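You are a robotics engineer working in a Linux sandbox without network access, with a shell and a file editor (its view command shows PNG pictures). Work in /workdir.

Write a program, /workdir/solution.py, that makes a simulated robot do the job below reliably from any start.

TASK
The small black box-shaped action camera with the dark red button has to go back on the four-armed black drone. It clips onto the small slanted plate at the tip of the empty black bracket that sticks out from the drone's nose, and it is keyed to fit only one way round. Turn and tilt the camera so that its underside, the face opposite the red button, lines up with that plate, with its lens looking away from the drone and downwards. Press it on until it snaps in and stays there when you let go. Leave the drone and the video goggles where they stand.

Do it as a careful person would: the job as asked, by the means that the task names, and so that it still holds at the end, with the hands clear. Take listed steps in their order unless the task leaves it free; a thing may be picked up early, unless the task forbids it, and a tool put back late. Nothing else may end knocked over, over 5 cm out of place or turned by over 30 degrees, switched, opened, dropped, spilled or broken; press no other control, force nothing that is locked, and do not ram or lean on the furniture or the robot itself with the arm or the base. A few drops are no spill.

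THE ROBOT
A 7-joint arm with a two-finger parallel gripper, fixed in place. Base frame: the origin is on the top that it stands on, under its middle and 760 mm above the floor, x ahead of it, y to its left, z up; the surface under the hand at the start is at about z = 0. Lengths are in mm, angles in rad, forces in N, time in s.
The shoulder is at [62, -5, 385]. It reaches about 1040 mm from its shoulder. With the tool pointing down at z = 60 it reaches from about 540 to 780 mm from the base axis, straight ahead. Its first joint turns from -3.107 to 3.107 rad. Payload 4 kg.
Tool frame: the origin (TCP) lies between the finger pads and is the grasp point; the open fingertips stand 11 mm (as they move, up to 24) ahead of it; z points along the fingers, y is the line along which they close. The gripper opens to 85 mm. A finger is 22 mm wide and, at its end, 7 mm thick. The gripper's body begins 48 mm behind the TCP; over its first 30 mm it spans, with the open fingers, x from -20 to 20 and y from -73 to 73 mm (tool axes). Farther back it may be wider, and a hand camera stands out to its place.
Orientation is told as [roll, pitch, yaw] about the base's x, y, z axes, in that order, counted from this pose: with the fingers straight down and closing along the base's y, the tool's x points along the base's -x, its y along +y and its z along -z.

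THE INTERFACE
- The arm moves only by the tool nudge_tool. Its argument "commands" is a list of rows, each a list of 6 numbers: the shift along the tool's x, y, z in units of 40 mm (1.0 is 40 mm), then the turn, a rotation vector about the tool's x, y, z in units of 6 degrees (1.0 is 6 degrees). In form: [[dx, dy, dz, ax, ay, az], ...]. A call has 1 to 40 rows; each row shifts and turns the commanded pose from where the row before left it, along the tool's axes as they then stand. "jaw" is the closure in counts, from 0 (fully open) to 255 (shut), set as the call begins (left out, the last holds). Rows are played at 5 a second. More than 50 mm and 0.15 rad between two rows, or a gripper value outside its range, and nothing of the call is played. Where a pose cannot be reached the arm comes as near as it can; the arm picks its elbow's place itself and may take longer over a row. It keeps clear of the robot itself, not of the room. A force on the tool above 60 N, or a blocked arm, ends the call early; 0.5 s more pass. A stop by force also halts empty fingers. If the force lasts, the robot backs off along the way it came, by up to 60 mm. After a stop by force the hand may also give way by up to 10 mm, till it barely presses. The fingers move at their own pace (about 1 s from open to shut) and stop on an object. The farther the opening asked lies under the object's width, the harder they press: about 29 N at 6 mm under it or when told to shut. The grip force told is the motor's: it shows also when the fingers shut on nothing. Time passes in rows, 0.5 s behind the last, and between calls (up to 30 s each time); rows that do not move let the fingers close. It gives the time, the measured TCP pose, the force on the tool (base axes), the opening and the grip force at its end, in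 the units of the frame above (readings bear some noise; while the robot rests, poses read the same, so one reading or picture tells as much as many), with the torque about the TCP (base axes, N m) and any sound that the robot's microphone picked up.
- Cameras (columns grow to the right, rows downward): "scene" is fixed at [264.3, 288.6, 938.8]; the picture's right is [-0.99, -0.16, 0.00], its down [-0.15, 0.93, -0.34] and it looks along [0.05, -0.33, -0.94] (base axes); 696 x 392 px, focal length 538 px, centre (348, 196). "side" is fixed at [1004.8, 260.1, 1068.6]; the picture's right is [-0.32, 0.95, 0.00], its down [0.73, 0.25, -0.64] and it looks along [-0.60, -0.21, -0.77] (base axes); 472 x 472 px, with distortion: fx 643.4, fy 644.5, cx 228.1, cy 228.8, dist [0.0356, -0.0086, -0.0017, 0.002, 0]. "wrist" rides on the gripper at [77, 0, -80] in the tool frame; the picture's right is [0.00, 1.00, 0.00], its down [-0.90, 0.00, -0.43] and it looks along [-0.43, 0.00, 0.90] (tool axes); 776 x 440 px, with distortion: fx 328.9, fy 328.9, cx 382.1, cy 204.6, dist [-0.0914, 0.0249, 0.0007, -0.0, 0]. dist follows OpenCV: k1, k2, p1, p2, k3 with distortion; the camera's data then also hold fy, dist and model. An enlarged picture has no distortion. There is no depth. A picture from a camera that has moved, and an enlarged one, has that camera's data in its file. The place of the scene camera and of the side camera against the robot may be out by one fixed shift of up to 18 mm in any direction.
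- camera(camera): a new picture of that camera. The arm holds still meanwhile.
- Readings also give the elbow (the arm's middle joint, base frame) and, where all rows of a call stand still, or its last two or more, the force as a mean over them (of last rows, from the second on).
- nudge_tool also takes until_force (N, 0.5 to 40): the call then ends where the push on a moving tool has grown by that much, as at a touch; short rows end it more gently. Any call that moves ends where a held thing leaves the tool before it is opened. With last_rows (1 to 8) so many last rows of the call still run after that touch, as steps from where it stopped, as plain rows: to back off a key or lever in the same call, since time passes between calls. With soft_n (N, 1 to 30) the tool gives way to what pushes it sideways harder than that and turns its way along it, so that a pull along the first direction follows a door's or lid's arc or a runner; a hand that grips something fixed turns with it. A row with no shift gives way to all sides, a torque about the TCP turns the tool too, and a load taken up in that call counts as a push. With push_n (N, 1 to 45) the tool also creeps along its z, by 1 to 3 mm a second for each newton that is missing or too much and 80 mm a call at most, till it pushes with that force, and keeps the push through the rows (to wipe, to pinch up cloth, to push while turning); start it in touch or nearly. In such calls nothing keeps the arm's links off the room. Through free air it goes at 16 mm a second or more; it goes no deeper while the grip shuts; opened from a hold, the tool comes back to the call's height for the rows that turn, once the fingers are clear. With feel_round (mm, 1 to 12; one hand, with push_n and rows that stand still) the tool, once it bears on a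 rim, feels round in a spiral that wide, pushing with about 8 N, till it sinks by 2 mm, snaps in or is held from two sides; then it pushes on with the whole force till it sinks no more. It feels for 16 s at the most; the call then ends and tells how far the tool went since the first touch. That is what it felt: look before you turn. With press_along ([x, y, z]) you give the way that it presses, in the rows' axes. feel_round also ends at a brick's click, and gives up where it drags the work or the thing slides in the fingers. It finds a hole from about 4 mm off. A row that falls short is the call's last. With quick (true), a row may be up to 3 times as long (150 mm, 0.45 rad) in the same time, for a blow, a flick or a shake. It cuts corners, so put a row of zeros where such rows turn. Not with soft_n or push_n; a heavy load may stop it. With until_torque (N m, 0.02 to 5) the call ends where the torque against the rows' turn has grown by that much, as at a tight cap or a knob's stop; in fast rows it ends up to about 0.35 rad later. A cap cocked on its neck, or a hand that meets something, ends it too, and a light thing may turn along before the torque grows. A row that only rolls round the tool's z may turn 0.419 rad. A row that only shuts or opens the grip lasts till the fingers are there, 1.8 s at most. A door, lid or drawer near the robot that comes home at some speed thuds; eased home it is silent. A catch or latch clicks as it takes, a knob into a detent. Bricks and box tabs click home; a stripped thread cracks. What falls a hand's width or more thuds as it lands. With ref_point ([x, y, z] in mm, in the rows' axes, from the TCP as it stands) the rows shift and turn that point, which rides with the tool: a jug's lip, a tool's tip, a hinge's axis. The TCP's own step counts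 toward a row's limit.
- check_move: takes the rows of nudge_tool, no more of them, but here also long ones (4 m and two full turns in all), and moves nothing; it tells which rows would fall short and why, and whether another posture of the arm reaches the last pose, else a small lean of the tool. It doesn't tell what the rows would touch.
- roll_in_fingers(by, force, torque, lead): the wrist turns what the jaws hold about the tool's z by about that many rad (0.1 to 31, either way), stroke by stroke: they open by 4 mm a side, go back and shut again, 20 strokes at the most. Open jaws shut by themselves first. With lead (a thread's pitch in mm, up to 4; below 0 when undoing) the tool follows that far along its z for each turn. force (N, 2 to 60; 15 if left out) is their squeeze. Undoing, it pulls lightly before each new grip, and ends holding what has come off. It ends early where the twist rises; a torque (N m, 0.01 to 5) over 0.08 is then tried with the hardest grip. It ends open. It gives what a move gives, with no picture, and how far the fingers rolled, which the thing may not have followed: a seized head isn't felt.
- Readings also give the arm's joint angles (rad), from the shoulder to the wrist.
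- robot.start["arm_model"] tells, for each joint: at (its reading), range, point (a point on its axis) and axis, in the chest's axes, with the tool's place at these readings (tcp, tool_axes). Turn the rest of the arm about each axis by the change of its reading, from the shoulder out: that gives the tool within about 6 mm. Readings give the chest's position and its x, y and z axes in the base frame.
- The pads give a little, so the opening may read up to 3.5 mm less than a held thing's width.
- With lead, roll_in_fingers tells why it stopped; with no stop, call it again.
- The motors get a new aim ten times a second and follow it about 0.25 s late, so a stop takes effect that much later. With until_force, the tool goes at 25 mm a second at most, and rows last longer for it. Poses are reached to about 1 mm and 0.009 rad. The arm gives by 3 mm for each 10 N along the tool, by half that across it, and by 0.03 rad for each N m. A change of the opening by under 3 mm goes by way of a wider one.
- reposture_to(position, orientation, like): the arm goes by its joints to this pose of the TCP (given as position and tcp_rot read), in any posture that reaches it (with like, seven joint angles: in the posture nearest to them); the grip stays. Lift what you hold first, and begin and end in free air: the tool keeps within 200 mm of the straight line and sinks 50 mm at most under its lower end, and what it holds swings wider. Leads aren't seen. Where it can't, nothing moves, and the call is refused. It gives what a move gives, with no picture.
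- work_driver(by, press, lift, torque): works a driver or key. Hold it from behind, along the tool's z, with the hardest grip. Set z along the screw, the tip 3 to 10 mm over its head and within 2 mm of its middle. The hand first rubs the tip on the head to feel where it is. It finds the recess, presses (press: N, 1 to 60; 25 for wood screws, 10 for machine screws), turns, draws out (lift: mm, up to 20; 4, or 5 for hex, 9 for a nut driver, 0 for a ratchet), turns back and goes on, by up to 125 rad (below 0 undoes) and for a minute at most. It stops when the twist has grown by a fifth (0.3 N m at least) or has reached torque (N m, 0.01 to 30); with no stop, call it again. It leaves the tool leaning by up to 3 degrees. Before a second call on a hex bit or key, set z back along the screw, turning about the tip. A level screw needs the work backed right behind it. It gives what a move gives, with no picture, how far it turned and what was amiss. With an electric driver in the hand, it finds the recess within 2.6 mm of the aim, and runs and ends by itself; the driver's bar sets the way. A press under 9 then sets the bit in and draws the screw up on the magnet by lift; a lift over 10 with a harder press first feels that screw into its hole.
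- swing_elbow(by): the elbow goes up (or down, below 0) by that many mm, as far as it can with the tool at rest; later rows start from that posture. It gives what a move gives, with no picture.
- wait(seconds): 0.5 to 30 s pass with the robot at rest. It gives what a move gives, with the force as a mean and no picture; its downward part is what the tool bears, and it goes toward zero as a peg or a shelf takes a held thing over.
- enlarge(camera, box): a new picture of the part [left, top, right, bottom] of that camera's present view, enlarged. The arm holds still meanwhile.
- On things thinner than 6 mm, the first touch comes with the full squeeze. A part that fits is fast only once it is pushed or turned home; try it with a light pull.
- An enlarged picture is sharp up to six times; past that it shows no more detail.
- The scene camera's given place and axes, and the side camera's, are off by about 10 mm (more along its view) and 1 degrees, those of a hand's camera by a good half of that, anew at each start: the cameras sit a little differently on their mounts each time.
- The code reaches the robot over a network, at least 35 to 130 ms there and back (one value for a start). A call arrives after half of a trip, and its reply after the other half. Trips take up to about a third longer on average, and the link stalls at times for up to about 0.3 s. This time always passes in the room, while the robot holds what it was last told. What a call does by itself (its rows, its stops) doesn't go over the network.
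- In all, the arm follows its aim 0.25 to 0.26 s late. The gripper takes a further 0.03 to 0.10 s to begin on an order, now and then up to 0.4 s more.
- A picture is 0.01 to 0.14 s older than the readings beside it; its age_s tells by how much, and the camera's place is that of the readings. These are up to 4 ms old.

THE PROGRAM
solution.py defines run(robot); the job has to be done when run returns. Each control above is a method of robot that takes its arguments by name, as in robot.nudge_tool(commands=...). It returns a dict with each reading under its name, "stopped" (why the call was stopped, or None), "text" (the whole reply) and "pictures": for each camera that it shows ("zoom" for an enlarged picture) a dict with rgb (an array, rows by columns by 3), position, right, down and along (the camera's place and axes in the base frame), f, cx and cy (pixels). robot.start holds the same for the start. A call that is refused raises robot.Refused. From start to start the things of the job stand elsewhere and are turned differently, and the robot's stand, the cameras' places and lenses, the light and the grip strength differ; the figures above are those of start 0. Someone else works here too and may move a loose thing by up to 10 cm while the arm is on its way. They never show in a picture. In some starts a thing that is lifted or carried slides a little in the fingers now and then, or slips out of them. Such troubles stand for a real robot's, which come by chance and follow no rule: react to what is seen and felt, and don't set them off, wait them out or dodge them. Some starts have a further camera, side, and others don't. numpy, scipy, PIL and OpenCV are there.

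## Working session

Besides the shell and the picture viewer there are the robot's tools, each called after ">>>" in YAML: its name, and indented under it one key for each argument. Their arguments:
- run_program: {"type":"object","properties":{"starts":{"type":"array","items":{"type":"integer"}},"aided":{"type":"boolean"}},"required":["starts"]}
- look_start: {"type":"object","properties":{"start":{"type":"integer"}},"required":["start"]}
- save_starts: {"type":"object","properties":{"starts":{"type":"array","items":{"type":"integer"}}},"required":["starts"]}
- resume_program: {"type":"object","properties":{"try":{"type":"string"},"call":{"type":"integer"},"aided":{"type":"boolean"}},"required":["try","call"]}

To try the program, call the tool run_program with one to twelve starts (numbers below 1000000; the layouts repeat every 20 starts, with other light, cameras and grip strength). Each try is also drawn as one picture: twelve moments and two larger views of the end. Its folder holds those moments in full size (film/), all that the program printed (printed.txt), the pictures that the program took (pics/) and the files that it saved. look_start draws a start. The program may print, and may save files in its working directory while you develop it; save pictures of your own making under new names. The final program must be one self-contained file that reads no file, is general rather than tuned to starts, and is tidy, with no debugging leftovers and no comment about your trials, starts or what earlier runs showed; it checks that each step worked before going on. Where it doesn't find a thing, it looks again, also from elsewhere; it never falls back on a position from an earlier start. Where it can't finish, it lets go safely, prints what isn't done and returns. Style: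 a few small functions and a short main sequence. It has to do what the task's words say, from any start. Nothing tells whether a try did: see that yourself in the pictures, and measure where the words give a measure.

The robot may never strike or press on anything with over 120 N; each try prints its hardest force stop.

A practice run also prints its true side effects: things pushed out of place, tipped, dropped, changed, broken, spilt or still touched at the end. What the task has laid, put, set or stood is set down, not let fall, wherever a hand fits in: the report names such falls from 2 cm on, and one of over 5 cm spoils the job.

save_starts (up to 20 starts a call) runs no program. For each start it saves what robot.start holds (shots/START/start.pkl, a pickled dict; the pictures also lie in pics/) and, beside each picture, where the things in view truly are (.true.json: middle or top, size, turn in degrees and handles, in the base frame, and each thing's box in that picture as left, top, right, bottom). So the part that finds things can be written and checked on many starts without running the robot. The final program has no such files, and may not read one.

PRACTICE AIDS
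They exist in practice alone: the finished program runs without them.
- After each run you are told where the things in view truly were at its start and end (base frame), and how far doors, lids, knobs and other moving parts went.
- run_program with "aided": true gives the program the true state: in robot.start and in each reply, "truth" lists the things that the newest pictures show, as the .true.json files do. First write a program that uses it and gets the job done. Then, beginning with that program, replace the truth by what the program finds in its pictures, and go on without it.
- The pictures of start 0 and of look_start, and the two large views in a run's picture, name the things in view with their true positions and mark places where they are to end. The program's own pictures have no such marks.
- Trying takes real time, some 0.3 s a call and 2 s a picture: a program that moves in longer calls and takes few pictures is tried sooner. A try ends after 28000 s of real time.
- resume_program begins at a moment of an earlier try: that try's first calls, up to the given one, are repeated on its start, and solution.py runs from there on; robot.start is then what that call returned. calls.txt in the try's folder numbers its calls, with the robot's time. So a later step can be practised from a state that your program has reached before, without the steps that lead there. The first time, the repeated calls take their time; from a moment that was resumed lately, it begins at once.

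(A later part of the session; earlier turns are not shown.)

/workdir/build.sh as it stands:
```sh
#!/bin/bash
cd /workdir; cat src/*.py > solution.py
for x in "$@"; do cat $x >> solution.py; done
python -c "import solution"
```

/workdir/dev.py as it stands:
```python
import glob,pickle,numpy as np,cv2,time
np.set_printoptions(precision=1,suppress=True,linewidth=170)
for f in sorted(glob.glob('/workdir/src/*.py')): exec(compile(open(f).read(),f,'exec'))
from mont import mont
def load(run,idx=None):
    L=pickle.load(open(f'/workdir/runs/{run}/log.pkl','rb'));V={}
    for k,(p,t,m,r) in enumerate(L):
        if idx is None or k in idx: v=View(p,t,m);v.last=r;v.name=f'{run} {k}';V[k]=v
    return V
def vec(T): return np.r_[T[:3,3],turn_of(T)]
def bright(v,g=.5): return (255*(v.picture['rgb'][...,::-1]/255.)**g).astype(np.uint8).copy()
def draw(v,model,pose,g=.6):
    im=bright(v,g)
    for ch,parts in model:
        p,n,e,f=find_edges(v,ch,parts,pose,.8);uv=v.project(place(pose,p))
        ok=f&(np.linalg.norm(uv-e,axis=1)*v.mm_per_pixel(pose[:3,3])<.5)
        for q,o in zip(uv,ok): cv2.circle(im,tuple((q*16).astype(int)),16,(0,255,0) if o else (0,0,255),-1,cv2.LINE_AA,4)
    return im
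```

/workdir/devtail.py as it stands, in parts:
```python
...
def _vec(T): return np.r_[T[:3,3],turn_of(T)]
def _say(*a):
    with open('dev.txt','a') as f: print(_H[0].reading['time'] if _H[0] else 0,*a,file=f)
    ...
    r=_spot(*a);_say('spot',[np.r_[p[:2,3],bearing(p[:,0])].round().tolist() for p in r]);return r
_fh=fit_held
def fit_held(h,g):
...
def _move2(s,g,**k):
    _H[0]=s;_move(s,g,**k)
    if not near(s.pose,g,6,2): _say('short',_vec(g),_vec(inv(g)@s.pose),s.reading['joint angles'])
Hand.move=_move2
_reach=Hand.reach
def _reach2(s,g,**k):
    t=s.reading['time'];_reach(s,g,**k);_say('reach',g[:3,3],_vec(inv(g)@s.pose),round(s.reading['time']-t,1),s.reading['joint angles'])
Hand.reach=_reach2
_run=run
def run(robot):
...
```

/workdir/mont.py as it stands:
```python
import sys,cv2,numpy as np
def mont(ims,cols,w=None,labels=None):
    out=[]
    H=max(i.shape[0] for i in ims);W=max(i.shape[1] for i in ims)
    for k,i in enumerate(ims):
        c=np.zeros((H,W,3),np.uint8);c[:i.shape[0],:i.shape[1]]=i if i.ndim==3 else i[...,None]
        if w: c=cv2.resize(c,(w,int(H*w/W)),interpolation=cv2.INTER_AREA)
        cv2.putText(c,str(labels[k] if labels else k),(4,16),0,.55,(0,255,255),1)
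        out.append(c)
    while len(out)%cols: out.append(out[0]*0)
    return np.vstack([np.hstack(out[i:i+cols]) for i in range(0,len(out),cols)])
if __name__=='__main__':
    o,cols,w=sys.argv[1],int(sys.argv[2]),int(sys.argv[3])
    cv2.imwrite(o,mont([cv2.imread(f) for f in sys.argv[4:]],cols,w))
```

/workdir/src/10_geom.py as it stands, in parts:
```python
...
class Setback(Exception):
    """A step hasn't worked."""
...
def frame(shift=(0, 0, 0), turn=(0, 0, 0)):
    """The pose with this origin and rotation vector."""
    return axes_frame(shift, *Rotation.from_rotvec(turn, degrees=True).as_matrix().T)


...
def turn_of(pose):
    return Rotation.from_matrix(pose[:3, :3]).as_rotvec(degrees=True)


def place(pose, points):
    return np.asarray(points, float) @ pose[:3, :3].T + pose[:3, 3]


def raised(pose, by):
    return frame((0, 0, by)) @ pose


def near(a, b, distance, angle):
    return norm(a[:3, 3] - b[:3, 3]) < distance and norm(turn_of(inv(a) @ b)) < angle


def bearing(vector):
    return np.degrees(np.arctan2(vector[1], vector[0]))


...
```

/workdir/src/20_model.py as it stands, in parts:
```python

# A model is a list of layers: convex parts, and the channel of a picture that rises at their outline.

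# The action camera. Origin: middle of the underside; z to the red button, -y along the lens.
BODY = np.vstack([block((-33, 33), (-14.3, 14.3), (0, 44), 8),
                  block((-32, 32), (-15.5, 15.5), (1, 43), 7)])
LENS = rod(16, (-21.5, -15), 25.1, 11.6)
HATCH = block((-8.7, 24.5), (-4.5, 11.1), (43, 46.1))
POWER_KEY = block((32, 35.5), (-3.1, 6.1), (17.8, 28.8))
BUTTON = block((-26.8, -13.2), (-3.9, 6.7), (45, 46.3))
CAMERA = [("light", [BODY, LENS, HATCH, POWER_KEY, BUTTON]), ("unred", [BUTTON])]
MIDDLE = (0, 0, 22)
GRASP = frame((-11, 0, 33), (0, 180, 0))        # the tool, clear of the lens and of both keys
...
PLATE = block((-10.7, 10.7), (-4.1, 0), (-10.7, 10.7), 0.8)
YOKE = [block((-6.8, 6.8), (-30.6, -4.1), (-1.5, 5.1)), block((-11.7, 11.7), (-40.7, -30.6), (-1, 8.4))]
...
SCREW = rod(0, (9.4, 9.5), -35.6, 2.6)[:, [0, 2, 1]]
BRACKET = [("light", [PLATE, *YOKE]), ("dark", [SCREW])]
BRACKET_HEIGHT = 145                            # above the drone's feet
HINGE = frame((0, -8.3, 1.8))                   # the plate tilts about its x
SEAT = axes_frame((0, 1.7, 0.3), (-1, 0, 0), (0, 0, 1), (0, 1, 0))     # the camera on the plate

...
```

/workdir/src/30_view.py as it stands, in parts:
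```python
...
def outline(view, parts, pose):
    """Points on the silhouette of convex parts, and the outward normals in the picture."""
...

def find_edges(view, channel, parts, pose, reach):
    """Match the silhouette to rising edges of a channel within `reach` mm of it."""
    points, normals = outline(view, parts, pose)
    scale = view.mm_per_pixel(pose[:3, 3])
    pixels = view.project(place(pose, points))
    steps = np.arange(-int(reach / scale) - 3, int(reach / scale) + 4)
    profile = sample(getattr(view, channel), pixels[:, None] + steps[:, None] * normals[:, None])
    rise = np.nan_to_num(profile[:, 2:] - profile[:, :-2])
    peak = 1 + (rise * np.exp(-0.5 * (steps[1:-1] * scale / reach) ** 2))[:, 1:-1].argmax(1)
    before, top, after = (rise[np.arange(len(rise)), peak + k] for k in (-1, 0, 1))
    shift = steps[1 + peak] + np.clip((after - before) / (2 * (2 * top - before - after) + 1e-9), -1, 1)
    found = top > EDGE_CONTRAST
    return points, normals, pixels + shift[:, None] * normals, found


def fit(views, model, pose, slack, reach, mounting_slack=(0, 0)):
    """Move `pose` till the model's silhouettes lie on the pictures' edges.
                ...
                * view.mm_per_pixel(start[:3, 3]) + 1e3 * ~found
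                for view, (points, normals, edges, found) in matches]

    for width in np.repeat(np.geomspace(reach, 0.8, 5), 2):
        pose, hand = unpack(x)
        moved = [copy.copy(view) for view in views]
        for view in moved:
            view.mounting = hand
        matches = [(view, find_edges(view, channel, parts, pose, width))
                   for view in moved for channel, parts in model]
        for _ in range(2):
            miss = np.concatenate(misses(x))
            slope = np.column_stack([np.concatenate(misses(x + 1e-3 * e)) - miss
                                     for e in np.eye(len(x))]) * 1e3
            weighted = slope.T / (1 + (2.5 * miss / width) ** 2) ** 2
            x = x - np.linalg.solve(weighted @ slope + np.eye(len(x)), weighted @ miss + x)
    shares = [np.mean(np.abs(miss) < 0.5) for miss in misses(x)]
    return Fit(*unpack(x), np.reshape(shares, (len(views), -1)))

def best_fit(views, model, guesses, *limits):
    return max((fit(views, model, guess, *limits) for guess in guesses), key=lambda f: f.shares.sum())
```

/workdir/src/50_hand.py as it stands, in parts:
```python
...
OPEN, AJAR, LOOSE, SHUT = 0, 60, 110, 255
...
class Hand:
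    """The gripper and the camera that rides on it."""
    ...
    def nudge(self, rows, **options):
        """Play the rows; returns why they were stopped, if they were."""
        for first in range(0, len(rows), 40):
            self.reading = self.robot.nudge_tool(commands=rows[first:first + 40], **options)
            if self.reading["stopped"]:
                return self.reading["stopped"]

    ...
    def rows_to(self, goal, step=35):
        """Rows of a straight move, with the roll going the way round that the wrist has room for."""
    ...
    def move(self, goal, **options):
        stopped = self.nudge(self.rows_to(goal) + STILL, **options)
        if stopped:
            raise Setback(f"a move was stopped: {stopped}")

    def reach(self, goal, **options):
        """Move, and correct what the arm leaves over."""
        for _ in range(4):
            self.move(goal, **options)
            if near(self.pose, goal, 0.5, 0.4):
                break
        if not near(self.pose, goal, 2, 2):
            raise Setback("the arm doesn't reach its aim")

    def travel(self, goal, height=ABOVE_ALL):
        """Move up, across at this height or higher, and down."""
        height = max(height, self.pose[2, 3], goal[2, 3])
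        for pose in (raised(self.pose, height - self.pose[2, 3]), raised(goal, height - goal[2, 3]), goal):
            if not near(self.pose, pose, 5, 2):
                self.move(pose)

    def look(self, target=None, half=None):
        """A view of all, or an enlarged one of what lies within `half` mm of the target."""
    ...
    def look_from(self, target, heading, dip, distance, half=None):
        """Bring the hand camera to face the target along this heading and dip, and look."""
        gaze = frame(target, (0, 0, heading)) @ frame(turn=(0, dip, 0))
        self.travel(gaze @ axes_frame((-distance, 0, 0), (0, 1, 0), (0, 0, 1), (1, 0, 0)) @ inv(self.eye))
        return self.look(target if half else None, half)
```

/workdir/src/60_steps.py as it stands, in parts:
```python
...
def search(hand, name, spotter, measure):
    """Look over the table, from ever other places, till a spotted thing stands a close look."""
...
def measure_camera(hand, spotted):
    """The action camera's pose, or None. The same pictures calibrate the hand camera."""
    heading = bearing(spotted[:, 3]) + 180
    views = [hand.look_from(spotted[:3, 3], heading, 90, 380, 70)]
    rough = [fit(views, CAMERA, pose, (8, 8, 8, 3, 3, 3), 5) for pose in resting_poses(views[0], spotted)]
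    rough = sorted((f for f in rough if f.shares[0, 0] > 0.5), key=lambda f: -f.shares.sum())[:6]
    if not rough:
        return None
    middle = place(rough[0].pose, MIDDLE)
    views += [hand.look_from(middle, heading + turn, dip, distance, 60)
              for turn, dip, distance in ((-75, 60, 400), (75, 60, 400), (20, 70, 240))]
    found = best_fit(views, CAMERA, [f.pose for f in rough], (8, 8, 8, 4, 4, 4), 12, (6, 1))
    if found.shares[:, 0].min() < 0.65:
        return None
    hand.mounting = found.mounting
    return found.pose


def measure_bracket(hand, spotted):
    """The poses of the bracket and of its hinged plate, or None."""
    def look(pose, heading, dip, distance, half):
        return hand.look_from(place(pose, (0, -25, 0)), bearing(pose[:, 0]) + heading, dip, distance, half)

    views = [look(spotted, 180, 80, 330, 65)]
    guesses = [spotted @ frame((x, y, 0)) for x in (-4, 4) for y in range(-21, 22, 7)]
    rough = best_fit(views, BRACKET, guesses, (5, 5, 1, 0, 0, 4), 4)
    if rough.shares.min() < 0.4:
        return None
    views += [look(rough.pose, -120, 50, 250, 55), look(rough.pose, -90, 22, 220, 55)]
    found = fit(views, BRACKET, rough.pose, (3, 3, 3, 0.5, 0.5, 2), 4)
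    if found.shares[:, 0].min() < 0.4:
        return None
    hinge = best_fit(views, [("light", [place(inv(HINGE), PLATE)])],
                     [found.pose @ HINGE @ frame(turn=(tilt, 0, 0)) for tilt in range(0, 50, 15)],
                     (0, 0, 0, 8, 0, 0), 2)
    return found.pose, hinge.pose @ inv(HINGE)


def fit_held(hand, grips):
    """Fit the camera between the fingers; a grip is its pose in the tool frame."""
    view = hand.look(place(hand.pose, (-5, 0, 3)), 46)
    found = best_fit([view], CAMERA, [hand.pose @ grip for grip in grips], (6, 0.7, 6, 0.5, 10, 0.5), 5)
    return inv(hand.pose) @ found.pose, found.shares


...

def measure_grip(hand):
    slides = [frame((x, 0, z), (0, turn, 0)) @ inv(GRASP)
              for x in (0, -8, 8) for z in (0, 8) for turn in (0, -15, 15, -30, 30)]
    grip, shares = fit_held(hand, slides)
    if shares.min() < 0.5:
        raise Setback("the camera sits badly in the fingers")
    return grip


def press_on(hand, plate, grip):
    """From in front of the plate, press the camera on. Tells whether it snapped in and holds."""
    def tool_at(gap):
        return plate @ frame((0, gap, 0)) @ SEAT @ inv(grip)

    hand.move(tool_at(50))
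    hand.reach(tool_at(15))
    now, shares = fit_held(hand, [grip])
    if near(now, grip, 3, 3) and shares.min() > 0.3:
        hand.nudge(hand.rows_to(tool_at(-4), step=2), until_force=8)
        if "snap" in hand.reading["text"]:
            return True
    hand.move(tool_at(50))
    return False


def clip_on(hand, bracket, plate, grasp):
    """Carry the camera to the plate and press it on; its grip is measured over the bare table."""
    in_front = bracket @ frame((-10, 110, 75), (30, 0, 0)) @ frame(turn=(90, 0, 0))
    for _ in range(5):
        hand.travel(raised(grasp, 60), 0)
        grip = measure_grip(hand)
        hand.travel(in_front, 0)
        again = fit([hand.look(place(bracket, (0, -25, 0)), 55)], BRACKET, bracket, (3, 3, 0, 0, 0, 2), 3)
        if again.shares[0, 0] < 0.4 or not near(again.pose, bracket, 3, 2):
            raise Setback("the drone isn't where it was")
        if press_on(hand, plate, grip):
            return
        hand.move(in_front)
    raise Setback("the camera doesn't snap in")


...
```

```bash
cd /workdir && python - <<'E'
s=open('src/20_model.py').read()
s=s.replace('''# A model is a list of layers: convex parts, and the channel of a picture that rises at their outline.
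''','''# A model is a list of layers: convex parts, and the channel of a picture that rises at their
# outline. A crosswise layer counts only the edges that run across the picture.
Layer = namedtuple("Layer", "channel parts crosswise", defaults=[False])
''')
s=s.replace('CAMERA = [("light", [BODY, LENS, HATCH, POWER_KEY, BUTTON]), ("unred", [BUTTON])]','CAMERA = [Layer("light", [BODY, LENS, HATCH, POWER_KEY, BUTTON]), Layer("unred", [BUTTON])]\nCAMERA_ENDS = [layer._replace(crosswise=True) for layer in CAMERA]')
s=s.replace('BRACKET = [("light", [PLATE, *YOKE]), ("dark", [SCREW])]','BRACKET = [Layer("light", [PLATE, *YOKE]), Layer("dark", [SCREW])]')
s=s.replace('(0, 1.7, 0.3)','(0, 1.7, 0)')
open('src/20_model.py','w').write(s)
s=open('src/30_view.py').read()
s=s.replace('def find_edges(view, channel, parts, pose, reach):','def find_edges(view, layer, pose, reach):')
s=s.replace('''    points, normals = outline(view, parts, pose)
''','''    points, normals = outline(view, layer.parts, pose)
    if layer.crosswise:
        across = np.abs(normals[:, 1]) > 0.7
        points, normals = points[across], normals[across]
''').replace('getattr(view, channel)','getattr(view, layer.channel)')
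s=s.replace('''[(view, find_edges(view, channel, parts, pose, width))
                   for view in moved for channel, parts in model]''','''[(view, find_edges(view, layer, pose, width)) for view in moved for layer in model]''')
open('src/30_view.py','w').write(s)
s=open('dev.py').read()
s=s.replace('for ch,parts in model:','for layer in model:').replace('find_edges(v,ch,parts,pose,.8)','find_edges(v,layer,pose,.8)')
open('dev.py','w').write(s)
E
cat > t8.py <<'E'
from dev import *
import re
G=[frame((x,0,z),(0,t,0))@inv(GRASP) for x in(-6,0,6) for z in(0,8,16) for t in(-12,0,12,24,36)]
def meas(v):
    fs=sorted((fit([v],CAMERA,v.tool@g,(6,.7,6,.5,10,.5),5) for g in G),key=lambda f:-f.shares.sum());f=fs[0]
    other=next((o for o in fs if not near(o.pose,f.pose,4,4)),fs[-1])
    e=fit([v],CAMERA_ENDS,f.pose,(3,0,3,0,3,0),1.5)
    return f,e,other
for s in (22,25,26,27):
    run=f'010_start{s}';L=open('runs/'+run+'/dev.txt').read().split('\n')
    idx=[int(re.search(r'best \[(\d+)\]',a).group(1)) for a,b in zip(L,L[1:]) if ' held ' in b]
    for k,v in load(run,idx).items():
        f,e,o=meas(v);u=lambda T: np.r_[(inv(v.tool)@T)[[0,2],3],vec(inv(v.tool)@T@GRASP)[4]]
        print(s,k,'table' if v.tool[2,3]<120 else 'mount',u(f.pose),u(e.pose),(100*np.r_[f.shares[0],e.shares[0],o.shares[0]]).astype(int))
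E
python t8.py
```

```text
22 14 table [-10.3  31.8   0. ] [-10.3  31.6  -0.1] [79 94 71 94 22 85]
22 16 mount [-5.1 40.1  5. ] [-4.8 39.6  4.9] [ 60  76  56 100  37  54]
22 17 table [-3.3 41.   7.6] [-3.5 40.9  7.3] [72 92 68 84 24 57]
22 19 mount [-4.1 41.   6.8] [-3.9 40.8  6.8] [56 72 57 93 27 65]
25 14 table [-9.6 34.2  2.6] [-9.6 34.2  2.6] [68 95 71 93 12 91]
25 16 mount [-7.  39.8  8.4] [-6.3 39.2  8.6] [65 77 64 84 30 65]
25 17 table [-7.2 36.4  6.9] [-7.3 36.5  6.8] [77 85 88 93 61 33]
25 19 mount [-6.2 39.7  8.6] [-5.5 39.1  8.8] [64 68 69 72 21 76]
25 20 table [-3.1 43.4 15.4] [-3.3 43.6 15.3] [78 74 89 80 22 89]
25 22 mount [-0.8 47.6 19.6] [-0.1 47.  19.7] [61 40 58 50 33 64]
25 23 table [ 9.6 53.6 33.5] [ 9.6 53.6 33.4] [66 42 40 44 40 60]
25 38 table [-10.2  31.7  -0.2] [-10.1  31.6  -0.2] [72 94 69 93 24 91]
25 40 mount [-8.7 36.7  5.9] [-8.  36.2  6. ] [61 72 68 81 23 84]
25 41 table [-6.  41.3 11.5] [-6.1 41.4 11.4] [79 87 89 93 19 76]
25 43 mount [-0.1 42.4 19.1] [ 0.4 41.9 19.1] [39 60 32 70 64 34]
25 44 table [ 5.7 52.6 33.3] [ 5.4 53.  33.1] [79 48 82 48 47 58]
25 59 table [-10.2  32.5  -0.4] [-10.3  32.5  -0.5] [68 91 64 90 21 74]
25 61 mount [-5.9 39.5  1.4] [-5.4 39.   1.4] [52 81 58 90 33 79]
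25 62 table [-4.5 40.7  5.2] [-4.5 40.6  5.1] [76 98 71 96 32 54]
25 64 mount [-3.4 46.1  8.5] [-2.7 45.3  8.6] [62 55 59 83 31 65]
25 65 table [-3.2 45.1  9. ] [-3.3 45.1  8.9] [81 86 72 90 71 37]
25 67 mount [ 1.3 52.6 13.6] [ 1.8 51.9 13.6] [69 63 78 73 65 30]
25 68 table [ 2.2 52.6 18.3] [ 1.8 53.  18.1] [82 74 91 70 21 53]
25 70 mount [ 2.6 54.4 17.9] [ 2.9 53.9 17.9] [70 51 78 60 64 40]
26 14 table [-10.   32.5  -0.5] [-10.1  32.4  -0.6] [70 85 74 67 11 93]
26 16 mount [-5.8 39.7  2.6] [-5.7 39.6  2.6] [49 80 51 93 52 36]
26 17 table [-4.5 41.   5.8] [-4.6 41.1  5.7] [79 90 91 84 17 58]
26 19 mount [-3.2 48.2 10.6] [-2.2 47.5 10.9] [58 67 58 93 37 59]
26 20 table [ 8.6 60.5 24.4] [ 8.7 60.4 24.4] [65 50 42 50 36 64]
26 35 table [-11.   32.3  -0.6] [-11.1  32.2  -0.7] [69 83 74 72 13 94]
26 37 mount [-12.8  34.   -1.4] [-11.4  33.2  -0.9] [47 61 53 93 29 74]
27 14 table [-11.6  32.9  -0.7] [-11.5  32.9  -0.7] [62 94 63 90 18 91]
27 16 mount [-13.8  32.9  -0.8] [-12.7  31.6  -1. ] [54 66 50 93 34 61]
27 17 table [-11.8  32.6  -0.6] [-11.8  32.5  -0.7] [65 92 63 93  6 84]
27 19 mount [-14.2  32.8  -1.5] [-12.8  32.   -1.1] [55 61 58 93 35 56]
27 20 table [-11.7  32.3  -0.6] [-11.7  32.3  -0.7] [63 95 70 93 17 93]
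27 22 mount [-14.   32.5  -1.5] [-12.7  31.7  -1. ] [54 59 54 90 25 69]
```

```bash
cd /workdir && python - <<'E'
s=open('src/30_view.py').read()
s=s.replace('''def best_fit(views, model, guesses, *limits):
    return max((fit(views, model, guess, *limits) for guess in guesses), key=lambda f: f.shares.sum())
''','''def merit(found):
    return found.shares.sum() + found.shares[:, 0].sum()


def best_fit(views, model, guesses, *limits):
    return max((fit(views, model, guess, *limits) for guess in guesses), key=merit)
''')
open('src/30_view.py','w').write(s)
s=open('src/50_hand.py').read()
a=s.index('    def reach(');b=s.index('    def travel(')
s=s[:a]+'''    def reach(self, goal, **options):
        """Move, and correct what the arm leaves over."""
        for _ in range(5):
            self.move(goal, **options)
            if near(self.pose, goal, 1, 0.7):
                return
        if not near(self.pose, goal, 4, 3):
            raise Setback("the arm doesn't reach its aim")

'''+s[b:]
open('src/50_hand.py','w').write(s)
s=open('src/60_steps.py').read()
s=s.replace('key=lambda f: -f.shares.sum())[:6]','key=merit)[-6:]').replace('rough[0].pose','rough[-1].pose')
s=s.replace('[("light", [place(inv(HINGE), PLATE)])]','[Layer("light", [place(inv(HINGE), PLATE)])]')
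a=s.index('def fit_held');
s=s[:a]+'''def measure_grip(hand):
    """The held camera's pose in the tool frame. It can only slide and turn between the pads."""
    views = [hand.look(place(hand.pose, (5, 0, 12)), 56)]
    slides = [hand.pose @ frame((x, 0, z), (0, turn, 0)) @ inv(GRASP)
              for x in (-6, 0, 6) for z in (0, 8, 16) for turn in (-12, 0, 12, 24, 36)]
    rough = best_fit(views, CAMERA, slides, (6, 0.7, 6, 0.5, 10, 0.5), 5)
    if not hand.holds or (rough.shares < (0.35, 0.25)).any():
        raise Setback("the camera doesn't sit right in the fingers")
    slide = inv(hand.pose) @ fit(views, CAMERA_ENDS, rough.pose, (3, 0, 3, 0, 3, 0), 1.5).pose @ GRASP
    return frame(slide[:3, 3] * (1, 0, 1), turn_of(slide) * (0, 1, 0)) @ inv(GRASP)


# ---------------------------------------------------------------- the steps

AIMS = ((0, 0), (0, 0), (2.5, 0), (-2.5, 0), (0, 2), (0, -2), (5, 0), (-5, 0))


def pick_up(hand, camera):
    """Take the camera from above, after a last look at it."""
    hand.travel(raised(camera @ GRASP, 75))
    found = fit([hand.look(place(camera, MIDDLE), 55)], CAMERA, camera, (5, 5, 0.3, 0, 0, 5), 5)
    if found.shares.min() < 0.6:
        raise Setback("the camera isn't where it was")
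    hand.taken_at = found.pose @ GRASP
    hand.reach(raised(hand.taken_at, 40), jaw=AJAR)
    hand.reach(hand.taken_at, until_force=8)
    hand.grip(SHUT)
    hand.move(raised(hand.taken_at, 60))
    return measure_grip(hand)


def carry_to(hand, bracket):
    """Bring the camera before the drone's nose, and see that the drone is still there."""
    hand.travel(bracket @ frame((-10, 110, 75), (120, 0, 0)), 0)
    found = fit([hand.look(place(bracket, (0, -25, 0)), 55)], BRACKET, bracket, (3, 3, 0, 0, 0, 2), 3)
    if found.shares[0, 0] < 0.4 or not near(found.pose, bracket, 4, 2):
        raise Setback("the drone isn't where it was")


def is_fast(hand, outward):
    """Pull lightly, and tell whether the pull is held."""
    for _ in range(5):
        hand.move(frame(2 * outward) @ hand.pose)
        if np.dot(hand.reading["wrist_force"], outward) < -3:
            return True
    return False


def press_on(hand, plate, grip):
    """Line the underside up with the plate and press, a little aside each time, till it is fast."""
    def tool_at(gap, aim=(0, 0)):
        return plate @ frame((aim[0], gap, aim[1])) @ SEAT @ inv(grip)

    hand.move(tool_at(55))
    grip = measure_grip(hand)
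    for aim in AIMS:
        hand.move(tool_at(15, aim))
        grip = measure_grip(hand)
        hand.reach(tool_at(12, aim))
        hand.nudge(hand.rows_to(tool_at(-4, aim), step=2), until_force=8)
        if is_fast(hand, plate[:3, 1]):
            return
    hand.move(tool_at(80))
    raise Setback("the camera doesn't snap in")


def let_go(hand, plate):
    """Open, draw back, and see that the camera stays on the plate."""
    hand.grip(LOOSE)
    hand.move(frame(70 * plate[:3, 1]) @ hand.pose)
    seat = plate @ SEAT
    view = hand.look_from(place(seat, MIDDLE), bearing(-plate[:, 1]), 35, 260, 55)
    if fit([view], CAMERA, seat, (2, 2, 2, 2, 2, 2), 3).shares.min() < 0.35:
        raise Setback("the camera hasn't stayed on the plate")


def put_back(hand):
    """Set the camera down where it was taken, if it is still held, and clear the hand."""
    if hand.holds:
        hand.travel(raised(hand.taken_at, 75), 0)
        hand.nudge(hand.rows_to(raised(hand.taken_at, -10), step=4), until_force=4)
        hand.grip(AJAR)
    hand.move(raised(hand.pose, 80))
    hand.grip(OPEN)


def run(robot):
    hand = Hand(robot)
    for _ in range(4):
        try:
            camera = search(hand, "action camera", spot_camera, measure_camera)
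            bracket, plate = search(hand, "drone's bracket", spot_bracket, measure_bracket)
            grip = pick_up(hand, camera)
            carry_to(hand, bracket)
            press_on(hand, plate, grip)
            let_go(hand, plate)
            print("The camera is on the drone.")
            return
        except Setback as setback:
            print(f"Setback: {setback}.")
            put_back(hand)
    print("Not done: the camera isn't on the drone.")
'''
open('src/60_steps.py','w').write(s)
s=open('devtail.py').read()
a=s.index('_fh=fit_held');b=s.index('_nudge=')
s=s[:a]+'''_mg=measure_grip
def measure_grip(h):
    r=_mg(h);_say('held',_vec(r@GRASP)[[0,2,4]],h.reading['grip_width'],h.reading['grip_force']);return r
'''+s[b:]
s=s.replace("    if not near(s.pose,g,6,2)","    _E.append(_vec(inv(g)@s.pose)[:3].round(1).tolist());_F.append(s.reading['wrist_force'])\n    if not near(s.pose,g,6,2)")
s=s.replace("t=s.reading['time'];_reach(s,g,**k);_say('reach',g[:3,3],_vec(inv(g)@s.pose),round(s.reading['time']-t,1),s.reading['joint angles'])","_E.clear();_reach(s,g,**k);_say('reach',g[:3,3],_E)")
s=s.replace("_run=run","""_E=[];_F=[]
_if=is_fast
def is_fast(h,o):
    _F.clear();r=_if(h,o);_say('fast',r,[f[1] for f in _F],h.reading['position']);return r
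_run=run""")
open('devtail.py','w').write(s)
E
./build.sh devtail.py
```

```text
(no output)
```

>>> run_program:
  starts: [31,32,33,34,35,36]

```text
start 31: the program ran to its end; ended at 523 s after 246 calls; force stops 0; side effects: none; picture: runs/013_start31/film.png
truly, at the start (base frame, mm): camera tilt mount middle [557.0, -110.0, 145.0], turned to -0.0 degrees (shut 0.0, open 45.0); front right motor middle [327.0, -87.0, 210.0], turned to -0.0 degrees (shut 0.0, open 360.0); camera record button middle [330.0, 180.0, 46.0], slid to -0.0 (shut 0.0, open 1.0); camera power button middle [384.0, 180.0, 24.0], slid to -0.0 (shut 0.0, open 1.0); action camera middle [350.0, 175.0, 23.0], turned 0.0 degrees; transmitter beeper button middle [393.0, -90.0, 57.0], slid to -0.0 (shut 0.0, open 1.0); transmitter bind button middle [380.0, -86.0, 57.0], slid to -0.0 (shut 0.0, open 1.0); transmitter calibrate button middle [407.0, -94.0, 57.0], slid to -0.0 (shut 0.0, open 1.0); second goggles side strap middle [511.0, 2.0, 17.0]; transmitter power button middle [367.0, -82.0, 57.0], slid to -0.0 (shut 0.0, open 1.0); goggles top strap middle [602.0, -3.0, 41.0]; throttle stick middle [430.0, -142.0, 68.0], turned to -25.0 degrees (shut -25.0, open 25.0); pitch stick middle [314.0, -117.0, 70.0], turned to 0.0 degrees (shut 0.0, open 25.0); goggles head pad middle [590.0, 47.0, 4.0], turned -171.0 degrees; yaw gimbal middle [427.0, -151.0, 52.0], turned to 0.0 degrees (shut 0.0, open 25.0); roll gimbal middle [314.0, -117.0, 51.0], turned to -0.0 degrees (shut 0.0, open 25.0)
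truly, at the end (base frame, mm): camera tilt mount middle [557.0, -110.0, 145.0], turned to -0.0 degrees (shut 0.0, open 45.0); camera record button middle [330.0, 180.0, 46.0], slid to -0.0 (shut 0.0, open 1.0); action camera middle [350.0, 175.0, 23.0], turned 0.0 degrees; camera power button middle [384.0, 180.0, 24.0], slid to -0.0 (shut 0.0, open 1.0); second goggles side strap middle [511.0, 2.0, 17.0]; transmitter power button middle [367.0, -82.0, 57.0], slid to -0.0 (shut 0.0, open 1.0); transmitter bind button middle [380.0, -86.0, 57.0], slid to -0.0 (shut 0.0, open 1.0); transmitter beeper button middle [393.0, -90.0, 57.0], slid to -0.0 (shut 0.0, open 1.0); front right motor middle [327.0, -87.0, 210.0], turned to -0.0 degrees (shut 0.0, open 360.0); transmitter calibrate button middle [407.0, -94.0, 57.0], slid to -0.0 (shut 0.0, open 1.0); pitch stick middle [314.0, -117.0, 70.0], turned to 0.0 degrees (shut 0.0, open 25.0); goggles head pad middle [590.0, 47.0, 4.0], turned -171.0 degrees; roll gimbal middle [314.0, -117.0, 51.0], turned to -0.0 degrees (shut 0.0, open 25.0); radio transmitter middle [379.0, -110.0, 26.0], turned 163.0 degrees; goggles top strap middle [602.0, -3.0, 41.0]; throttle stick middle [430.0, -142.0, 68.0], turned to -25.0 degrees (shut -25.0, open 25.0)
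truly, parts that move: camera tilt mount turns from 0 (shut) to 45 (open) degrees: -0 at the start, -0 to -0 on the way, -0 at the end; front right motor turns from 0 (shut) to 360 (open) degrees: -0 at the start, -0 to -0 on the way, -0 at the end; camera record button slides from 0 (shut) to 1 (open) mm: -0 at the start, -0 to -0 on the way, -0 at the end; camera power button slides from 0 (shut) to 1 (open) mm: -0 at the start, -0 to -0 on the way, -0 at the end; transmitter beeper button slides from 0 (shut) to 1 (open) mm: -0 at the start, -0 to -0 on the way, -0 at the end; transmitter bind button slides from 0 (shut) to 1 (open) mm: -0 at the start, -0 to -0 on the way, -0 at the end; transmitter calibrate button slides from 0 (shut) to 1 (open) mm: -0 at the start, -0 to -0 on the way, -0 at the end; transmitter power button slides from 0 (shut) to 1 (open) mm: -0 at the start, -0 to -0 on the way, -0 at the end
Setback: the arm doesn't reach its aim.
Setback: the arm doesn't reach its aim.
Setback: the arm doesn't reach its aim.
Setback: the arm doesn't reach its aim.
Not done: the camera isn't on the drone.

start 32: the program ran to its end; ended at 183 s after 71 calls; force stops 0; side effects: none; picture: runs/013_start32/film.png
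truly, at the start (base frame, mm): camera tilt mount middle [557.0, -110.0, 145.0], turned to -0.0 degrees (shut 0.0, open 45.0); front right motor middle [327.0, -87.0, 210.0], turned to -0.0 degrees (shut 0.0, open 360.0); camera record button middle [330.0, 180.0, 46.0], slid to -0.0 (shut 0.0, open 1.0); camera power button middle [384.0, 180.0, 24.0], slid to -0.0 (shut 0.0, open 1.0); action camera middle [350.0, 175.0, 23.0], turned 0.0 degrees; transmitter power button middle [367.0, -82.0, 57.0], slid to -0.0 (shut 0.0, open 1.0); transmitter bind button middle [380.0, -86.0, 57.0], slid to -0.0 (shut 0.0, open 1.0); second goggles side strap middle [511.0, 2.0, 17.0]; transmitter beeper button middle [393.0, -90.0, 57.0], slid to -0.0 (shut 0.0, open 1.0); transmitter calibrate button middle [407.0, -94.0, 57.0], slid to -0.0 (shut 0.0, open 1.0); pitch stick middle [314.0, -117.0, 70.0], turned to 0.0 degrees (shut 0.0, open 25.0); goggles top strap middle [602.0, -3.0, 41.0]; goggles head pad middle [590.0, 47.0, 4.0], turned -171.0 degrees; throttle stick middle [430.0, -142.0, 68.0], turned to -25.0 degrees (shut -25.0, open 25.0); roll gimbal middle [314.0, -117.0, 51.0], turned to -0.0 degrees (shut 0.0, open 25.0); radio transmitter middle [379.0, -110.0, 26.0], turned 163.0 degrees
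truly, at the end (base frame, mm): camera tilt mount middle [557.0, -110.0, 145.0], turned to -0.0 degrees (shut 0.0, open 45.0); camera record button middle [577.0, -59.0, 146.0], slid to -0.0 (shut 0.0, open 1.0); action camera middle [557.0, -81.0, 142.0], turned 180.0 degrees; camera power button middle [523.0, -81.0, 146.0], slid to -0.0 (shut 0.0, open 1.0); goggles top strap middle [602.0, -3.0, 41.0]; second goggles side strap middle [511.0, 2.0, 17.0]; front right motor middle [327.0, -87.0, 210.0], turned to 0.0 degrees (shut 0.0, open 360.0); goggles head pad middle [590.0, 47.0, 4.0], turned -171.0 degrees; front left motor middle [787.0, -87.0, 210.0], turned to 0.0 degrees (shut 0.0, open 360.0); goggles antenna middle [671.0, -168.0, 125.0], turned -170.0 degrees; video goggles middle [615.0, -107.0, 43.0], turned -170.0 degrees; first goggles side strap middle [674.0, 34.0, 18.0]; goggles menu button middle [614.0, -175.0, 83.0], slid to -0.0 (shut 0.0, open 1.0); goggles band up button middle [626.0, -173.0, 83.0], slid to -0.0 (shut 0.0, open 1.0); goggles channel up button middle [637.0, -170.0, 83.0], slid to -0.0 (shut 0.0, open 1.0); goggles power button middle [649.0, -168.0, 83.0], slid to -0.0 (shut 0.0, open 1.0)
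truly, parts that move: camera tilt mount turns from 0 (shut) to 45 (open) degrees: -0 at the start, -0 to -0 on the way, -0 at the end; front right motor turns from 0 (shut) to 360 (open) degrees: -0 at the start, -0 to -0 on the way, 0 at the end; camera record button slides from 0 (shut) to 1 (open) mm: -0 at the start, -0 to -0 on the way, -0 at the end; camera power button slides from 0 (shut) to 1 (open) mm: -0 at the start, -0 to -0 on the way, -0 at the end; transmitter power button slides from 0 (shut) to 1 (open) mm: -0 at the start, -0 to -0 on the way, -0 at the end; transmitter bind button slides from 0 (shut) to 1 (open) mm: -0 at the start, -0 to -0 on the way, -0 at the end; transmitter beeper button slides from 0 (shut) to 1 (open) mm: -0 at the start, -0 to -0 on the way, -0 at the end; transmitter calibrate button slides from 0 (shut) to 1 (open) mm: -0 at the start, -0 to -0 on the way, -0 at the end
The camera is on the drone.

start 33: the program ran to its end; ended at 166 s after 67 calls; force stops 0; side effects: none; picture: runs/013_start33/film.png
truly, at the start (base frame, mm): camera tilt mount middle [557.0, -110.0, 145.0], turned to -0.0 degrees (shut 0.0, open 45.0); front right motor middle [327.0, -87.0, 210.0], turned to -0.0 degrees (shut 0.0, open 360.0); camera record button middle [330.0, 180.0, 46.0], slid to -0.0 (shut 0.0, open 1.0); camera power button middle [384.0, 180.0, 24.0], slid to -0.0 (shut 0.0, open 1.0); action camera middle [350.0, 175.0, 23.0], turned 0.0 degrees; second goggles side strap middle [511.0, 3.0, 17.0]; goggles top strap middle [602.0, -3.0, 41.0]; goggles head pad middle [590.0, 47.0, 4.0], turned -170.0 degrees; transmitter beeper button middle [394.0, -90.0, 57.0], slid to -0.0 (shut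 0.0, open 1.0); transmitter bind button middle [380.0, -86.0, 57.0], slid to -0.0 (shut 0.0, open 1.0); transmitter calibrate button middle [407.0, -94.0, 57.0], slid to -0.0 (shut 0.0, open 1.0); transmitter power button middle [367.0, -82.0, 57.0], slid to -0.0 (shut 0.0, open 1.0); first goggles side strap middle [674.0, 34.0, 18.0]; throttle stick middle [430.0, -142.0, 68.0], turned to -25.0 degrees (shut -25.0, open 25.0); pitch stick middle [314.0, -117.0, 70.0], turned to 0.0 degrees (shut 0.0, open 25.0); front left motor middle [787.0, -87.0, 210.0], turned to -0.0 degrees (shut 0.0, open 360.0)
truly, at the end (base frame, mm): camera tilt mount middle [557.0, -110.0, 145.0], turned to -0.0 degrees (shut 0.0, open 45.0); camera record button middle [577.0, -59.0, 146.0], slid to -0.0 (shut 0.0, open 1.0); action camera middle [557.0, -81.0, 142.0], turned -180.0 degrees; camera power button middle [523.0, -81.0, 146.0], slid to -0.0 (shut 0.0, open 1.0); goggles top strap middle [602.0, -3.0, 41.0]; second goggles side strap middle [511.0, 3.0, 17.0]; front right motor middle [327.0, -87.0, 210.0], turned to 0.0 degrees (shut 0.0, open 360.0); goggles head pad middle [590.0, 47.0, 4.0], turned -170.0 degrees; front left motor middle [787.0, -87.0, 210.0], turned to 0.0 degrees (shut 0.0, open 360.0); goggles antenna middle [671.0, -168.0, 125.0], turned -170.0 degrees; video goggles middle [615.0, -107.0, 43.0], turned -170.0 degrees; first goggles side strap middle [674.0, 34.0, 18.0]; goggles menu button middle [614.0, -174.0, 83.0], slid to -0.0 (shut 0.0, open 1.0); goggles band up button middle [626.0, -172.0, 83.0], slid to -0.0 (shut 0.0, open 1.0); goggles channel up button middle [637.0, -170.0, 83.0], slid to -0.0 (shut 0.0, open 1.0); goggles power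 button middle [649.0, -167.0, 83.0], slid to -0.0 (shut 0.0, open 1.0)
truly, parts that move: camera tilt mount turns from 0 (shut) to 45 (open) degrees: -0 at the start, -0 to -0 on the way, -0 at the end; front right motor turns from 0 (shut) to 360 (open) degrees: -0 at the start, -0 to -0 on the way, 0 at the end; camera record button slides from 0 (shut) to 1 (open) mm: -0 at the start, -0 to -0 on the way, -0 at the end; camera power button slides from 0 (shut) to 1 (open) mm: -0 at the start, -0 to -0 on the way, -0 at the end; transmitter beeper button slides from 0 (shut) to 1 (open) mm: -0 at the start, -0 to -0 on the way, -0 at the end; transmitter bind button slides from 0 (shut) to 1 (open) mm: -0 at the start, -0 to -0 on the way, -0 at the end; transmitter calibrate button slides from 0 (shut) to 1 (open) mm: -0 at the start, -0 to -0 on the way, -0 at the end; transmitter power button slides from 0 (shut) to 1 (open) mm: -0 at the start, -0 to -0 on the way, -0 at the end
The camera is on the drone.

start 34: the program ran to its end; ended at 166 s after 65 calls; force stops 0; side effects: none; picture: runs/013_start34/film.png
truly, at the start (base frame, mm): camera tilt mount middle [557.0, -110.0, 145.0], turned to -0.0 degrees (shut 0.0, open 45.0); outer telemetry antenna middle [498.0, -442.0, 212.0], turned to 0.0 degrees (shut 0.0, open 90.0); inner telemetry antenna middle [519.0, -442.0, 212.0], turned to 0.0 degrees (shut 0.0, open 90.0); gps mast middle [555.0, -426.0, 290.0], turned to -0.0 degrees (shut 0.0, open 80.0); rear right motor middle [327.0, -547.0, 210.0], turned to -0.0 degrees (shut 0.0, open 360.0); quadcopter drone middle [553.0, -323.0, 134.0], turned 180.0 degrees; transmitter arm switch middle [410.0, -208.0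, 60.0], turned to -22.0 degrees (shut -22.0, open 22.0); transmitter volume knob middle [399.0, -196.0, 56.0], turned to 0.0 degrees (shut 0.0, open 240.0); transmitter mode switch middle [421.0, -194.0, 61.0], turned to -22.0 degrees (shut -22.0, open 22.0); front right motor middle [327.0, -87.0, 210.0], turned to -0.0 degrees (shut 0.0, open 360.0); field monitor middle [194.0, -246.0, 62.0], turned 148.0 degrees; transmitter backlight switch middle [303.0, -161.0, 60.0], turned to -22.0 degrees (shut -22.0, open 22.0); monitor volume down button middle [268.0, -218.0, 25.0], slid to -0.0 (shut 0.0, open 1.0); throttle stick middle [430.0, -142.0, 68.0], turned to -25.0 degrees (shut -25.0, open 25.0); yaw gimbal middle [427.0, -151.0, 52.0], turned to 0.0 degrees (shut 0.0, open 25.0); monitor volume up button middle [257.0, -211.0, 25.0], slid to -0.0 (shut 0.0, open 1.0)
truly, at the end (base frame, mm): camera tilt mount middle [557.0, -110.0, 145.0], turned to 0.2 degrees (shut 0.0, open 45.0); camera record button middle [577.0, -59.0, 146.0], slid to -0.0 (shut 0.0, open 1.0); action camera middle [557.0, -81.0, 142.0], turned -180.0 degrees; camera power button middle [523.0, -81.0, 146.0], slid to -0.0 (shut 0.0, open 1.0); goggles top strap middle [602.0, -3.0, 41.0]; second goggles side strap middle [511.0, 3.0, 17.0]; front right motor middle [327.0, -87.0, 210.0], turned to 0.0 degrees (shut 0.0, open 360.0); front left motor middle [787.0, -87.0, 210.0], turned to 0.0 degrees (shut 0.0, open 360.0); goggles head pad middle [590.0, 47.0, 4.0], turned -170.0 degrees; goggles antenna middle [671.0, -168.0, 125.0], turned -170.0 degrees; video goggles middle [615.0, -107.0, 43.0], turned -170.0 degrees; first goggles side strap middle [674.0, 34.0, 18.0];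 goggles menu button middle [614.0, -174.0, 83.0], slid to -0.0 (shut 0.0, open 1.0); goggles band up button middle [626.0, -172.0, 83.0], slid to -0.0 (shut 0.0, open 1.0); goggles channel up button middle [637.0, -170.0, 83.0], slid to -0.0 (shut 0.0, open 1.0); goggles power button middle [649.0, -167.0, 83.0], slid to -0.0 (shut 0.0, open 1.0)
truly, parts that move: camera tilt mount turns from 0 (shut) to 45 (open) degrees: -0 at the start, -0 to 0.2 on the way, 0.2 at the end; outer telemetry antenna turns from 0 (shut) to 90 (open) degrees: 0 at the start, 0 to 0 on the way, 0 at the end; inner telemetry antenna turns from 0 (shut) to 90 (open) degrees: 0 at the start, 0 to 0 on the way, 0 at the end; gps mast turns from 0 (shut) to 80 (open) degrees: -0 at the start, -0 to -0 on the way, -0 at the end; rear right motor turns from 0 (shut) to 360 (open) degrees: -0 at the start, -0 to -0 on the way, -0 at the end; transmitter arm switch turns from -22 (shut) to 22 (open) degrees: -22 at the start, -22 to -22 on the way, -22 at the end; transmitter volume knob turns from 0 (shut) to 240 (open) degrees: 0 at the start, 0 to 0 on the way, 0 at the end; transmitter mode switch turns from -22 (shut) to 22 (open) degrees: -22 at the start, -22 to -22 on the way, -22 at the end
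The camera is on the drone.

start 35: the program ran to its end; ended at 173 s after 69 calls; force stops 0; side effects: none; picture: runs/013_start35/film.png
truly, at the start (base frame, mm): camera tilt mount middle [507.0, -110.0, 145.0], turned to -0.0 degrees (shut 0.0, open 45.0); camera record button middle [280.0, 180.0, 46.0], slid to -0.0 (shut 0.0, open 1.0); camera power button middle [334.0, 180.0, 24.0], slid to -0.0 (shut 0.0, open 1.0); action camera middle [300.0, 175.0, 23.0], turned 0.0 degrees
truly, at the end (base frame, mm): camera tilt mount middle [506.0, -109.0, 145.0], turned to 0.5 degrees (shut 0.0, open 45.0); camera record button middle [526.0, -58.0, 146.0], slid to -0.0 (shut 0.0, open 1.0); action camera middle [506.0, -80.0, 142.0], turned -180.0 degrees; camera power button middle [472.0, -80.0, 147.0], slid to -0.0 (shut 0.0, open 1.0); goggles top strap middle [552.0, -3.0, 41.0]; second goggles side strap middle [461.0, 2.0, 17.0]; front right motor middle [276.0, -88.0, 210.0], turned to 0.0 degrees (shut 0.0, open 360.0); goggles head pad middle [540.0, 47.0, 4.0], turned -171.0 degrees; front left motor middle [736.0, -86.0, 210.0], turned to 0.0 degrees (shut 0.0, open 360.0); goggles antenna middle [621.0, -168.0, 125.0], turned -170.0 degrees; video goggles middle [565.0, -107.0, 43.0], turned -170.0 degrees; first goggles side strap middle [624.0, 34.0, 18.0]; goggles band down button middle [545.0, -178.0, 83.0], slid to -0.0 (shut 0.0, open 1.0); goggles channel down button middle [530.0, -181.0, 83.0], slid to -0.0 (shut 0.0, open 1.0); goggles menu button middle [564.0, -175.0, 83.0], slid to -0.0 (shut 0.0, open 1.0); goggles band up button middle [576.0, -173.0, 83.0], slid to -0.0 (shut 0.0, open 1.0)
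truly, parts that move: camera tilt mount turns from 0 (shut) to 45 (open) degrees: -0 at the start, -0 to 0.5 on the way, 0.5 at the end; camera record button slides from 0 (shut) to 1 (open) mm: -0 at the start, -0 to -0 on the way, -0 at the end; camera power button slides from 0 (shut) to 1 (open) mm: -0 at the start, -0 to -0 on the way, -0 at the end; front right motor turns from 0 (shut) to 360 (open) degrees: -0 at the start, -0 to -0 on the way, 0 at the end; gps mast turns from 0 (shut) to 80 (open) degrees: -0 at the start, -0 to -0 on the way, -0 at the end; outer telemetry antenna turns from 0 (shut) to 90 (open) degrees: 0 at the start, 0 to 0 on the way, 0 at the end; inner telemetry antenna turns from 0 (shut) to 90 (open) degrees: 0 at the start, 0 to 0 on the way, 0 at the end; throttle stick turns from -25 (shut) to 25 (open) degrees: -25 at the start, -25 to -25 on the way, -25 at the end
The camera is on the drone.

start 36: the program ran to its end; ended at 173 s after 69 calls; force stops 0; side effects: none; picture: runs/013_start36/film.png
truly, at the start (base frame, mm): camera tilt mount middle [557.0, -110.0, 145.0], turned to -0.0 degrees (shut 0.0, open 45.0); camera record button middle [330.0, 180.0, 46.0], slid to -0.0 (shut 0.0, open 1.0); camera power button middle [384.0, 180.0, 24.0], slid to -0.0 (shut 0.0, open 1.0); action camera middle [350.0, 175.0, 23.0], turned 0.0 degrees; front right motor middle [327.0, -87.0, 210.0], turned to -0.0 degrees (shut 0.0, open 360.0)
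truly, at the end (base frame, mm): camera tilt mount middle [556.0, -109.0, 145.0], turned to 1.1 degrees (shut 0.0, open 45.0); camera record button middle [576.0, -58.0, 147.0], slid to -0.0 (shut 0.0, open 1.0); action camera middle [556.0, -80.0, 142.0], turned -180.0 degrees; camera power button middle [521.0, -80.0, 147.0], slid to -0.0 (shut 0.0, open 1.0); goggles top strap middle [602.0, -3.0, 41.0]; second goggles side strap middle [511.0, 2.0, 17.0]; front right motor middle [326.0, -88.0, 210.0], turned to 0.0 degrees (shut 0.0, open 360.0); front left motor middle [786.0, -85.0, 210.0], turned to 0.0 degrees (shut 0.0, open 360.0); goggles head pad middle [590.0, 47.0, 4.0], turned -171.0 degrees; goggles antenna middle [671.0, -168.0, 125.0], turned -170.0 degrees; video goggles middle [615.0, -107.0, 43.0], turned -170.0 degrees; first goggles side strap middle [674.0, 34.0, 18.0]; goggles menu button middle [614.0, -175.0, 83.0], slid to -0.0 (shut 0.0, open 1.0); goggles band up button middle [626.0, -173.0, 83.0], slid to -0.0 (shut 0.0, open 1.0); goggles channel up button middle [637.0, -170.0, 83.0], slid to -0.0 (shut 0.0, open 1.0); goggles power button middle [649.0, -168.0, 83.0], slid to -0.0 (shut 0.0, open 1.0)
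truly, parts that move: camera tilt mount turns from 0 (shut) to 45 (open) degrees: -0 at the start, -0 to 1.1 on the way, 1.1 at the end; camera record button slides from 0 (shut) to 1 (open) mm: -0 at the start, -0 to -0 on the way, -0 at the end; camera power button slides from 0 (shut) to 1 (open) mm: -0 at the start, -0 to -0 on the way, -0 at the end; front right motor turns from 0 (shut) to 360 (open) degrees: -0 at the start, -0 to -0 on the way, 0 at the end; gps mast turns from 0 (shut) to 80 (open) degrees: -0 at the start, -0 to -0 on the way, -0 at the end; outer telemetry antenna turns from 0 (shut) to 90 (open) degrees: 0 at the start, 0 to 0 on the way, 0 at the end; throttle stick turns from -25 (shut) to 25 (open) degrees: -25 at the start, -25 to -25 on the way, -25 at the end; inner telemetry antenna turns from 0 (shut) to 90 (open) degrees: 0 at the start, 0 to 0 on the way, 0 at the end
The camera is on the drone.
```

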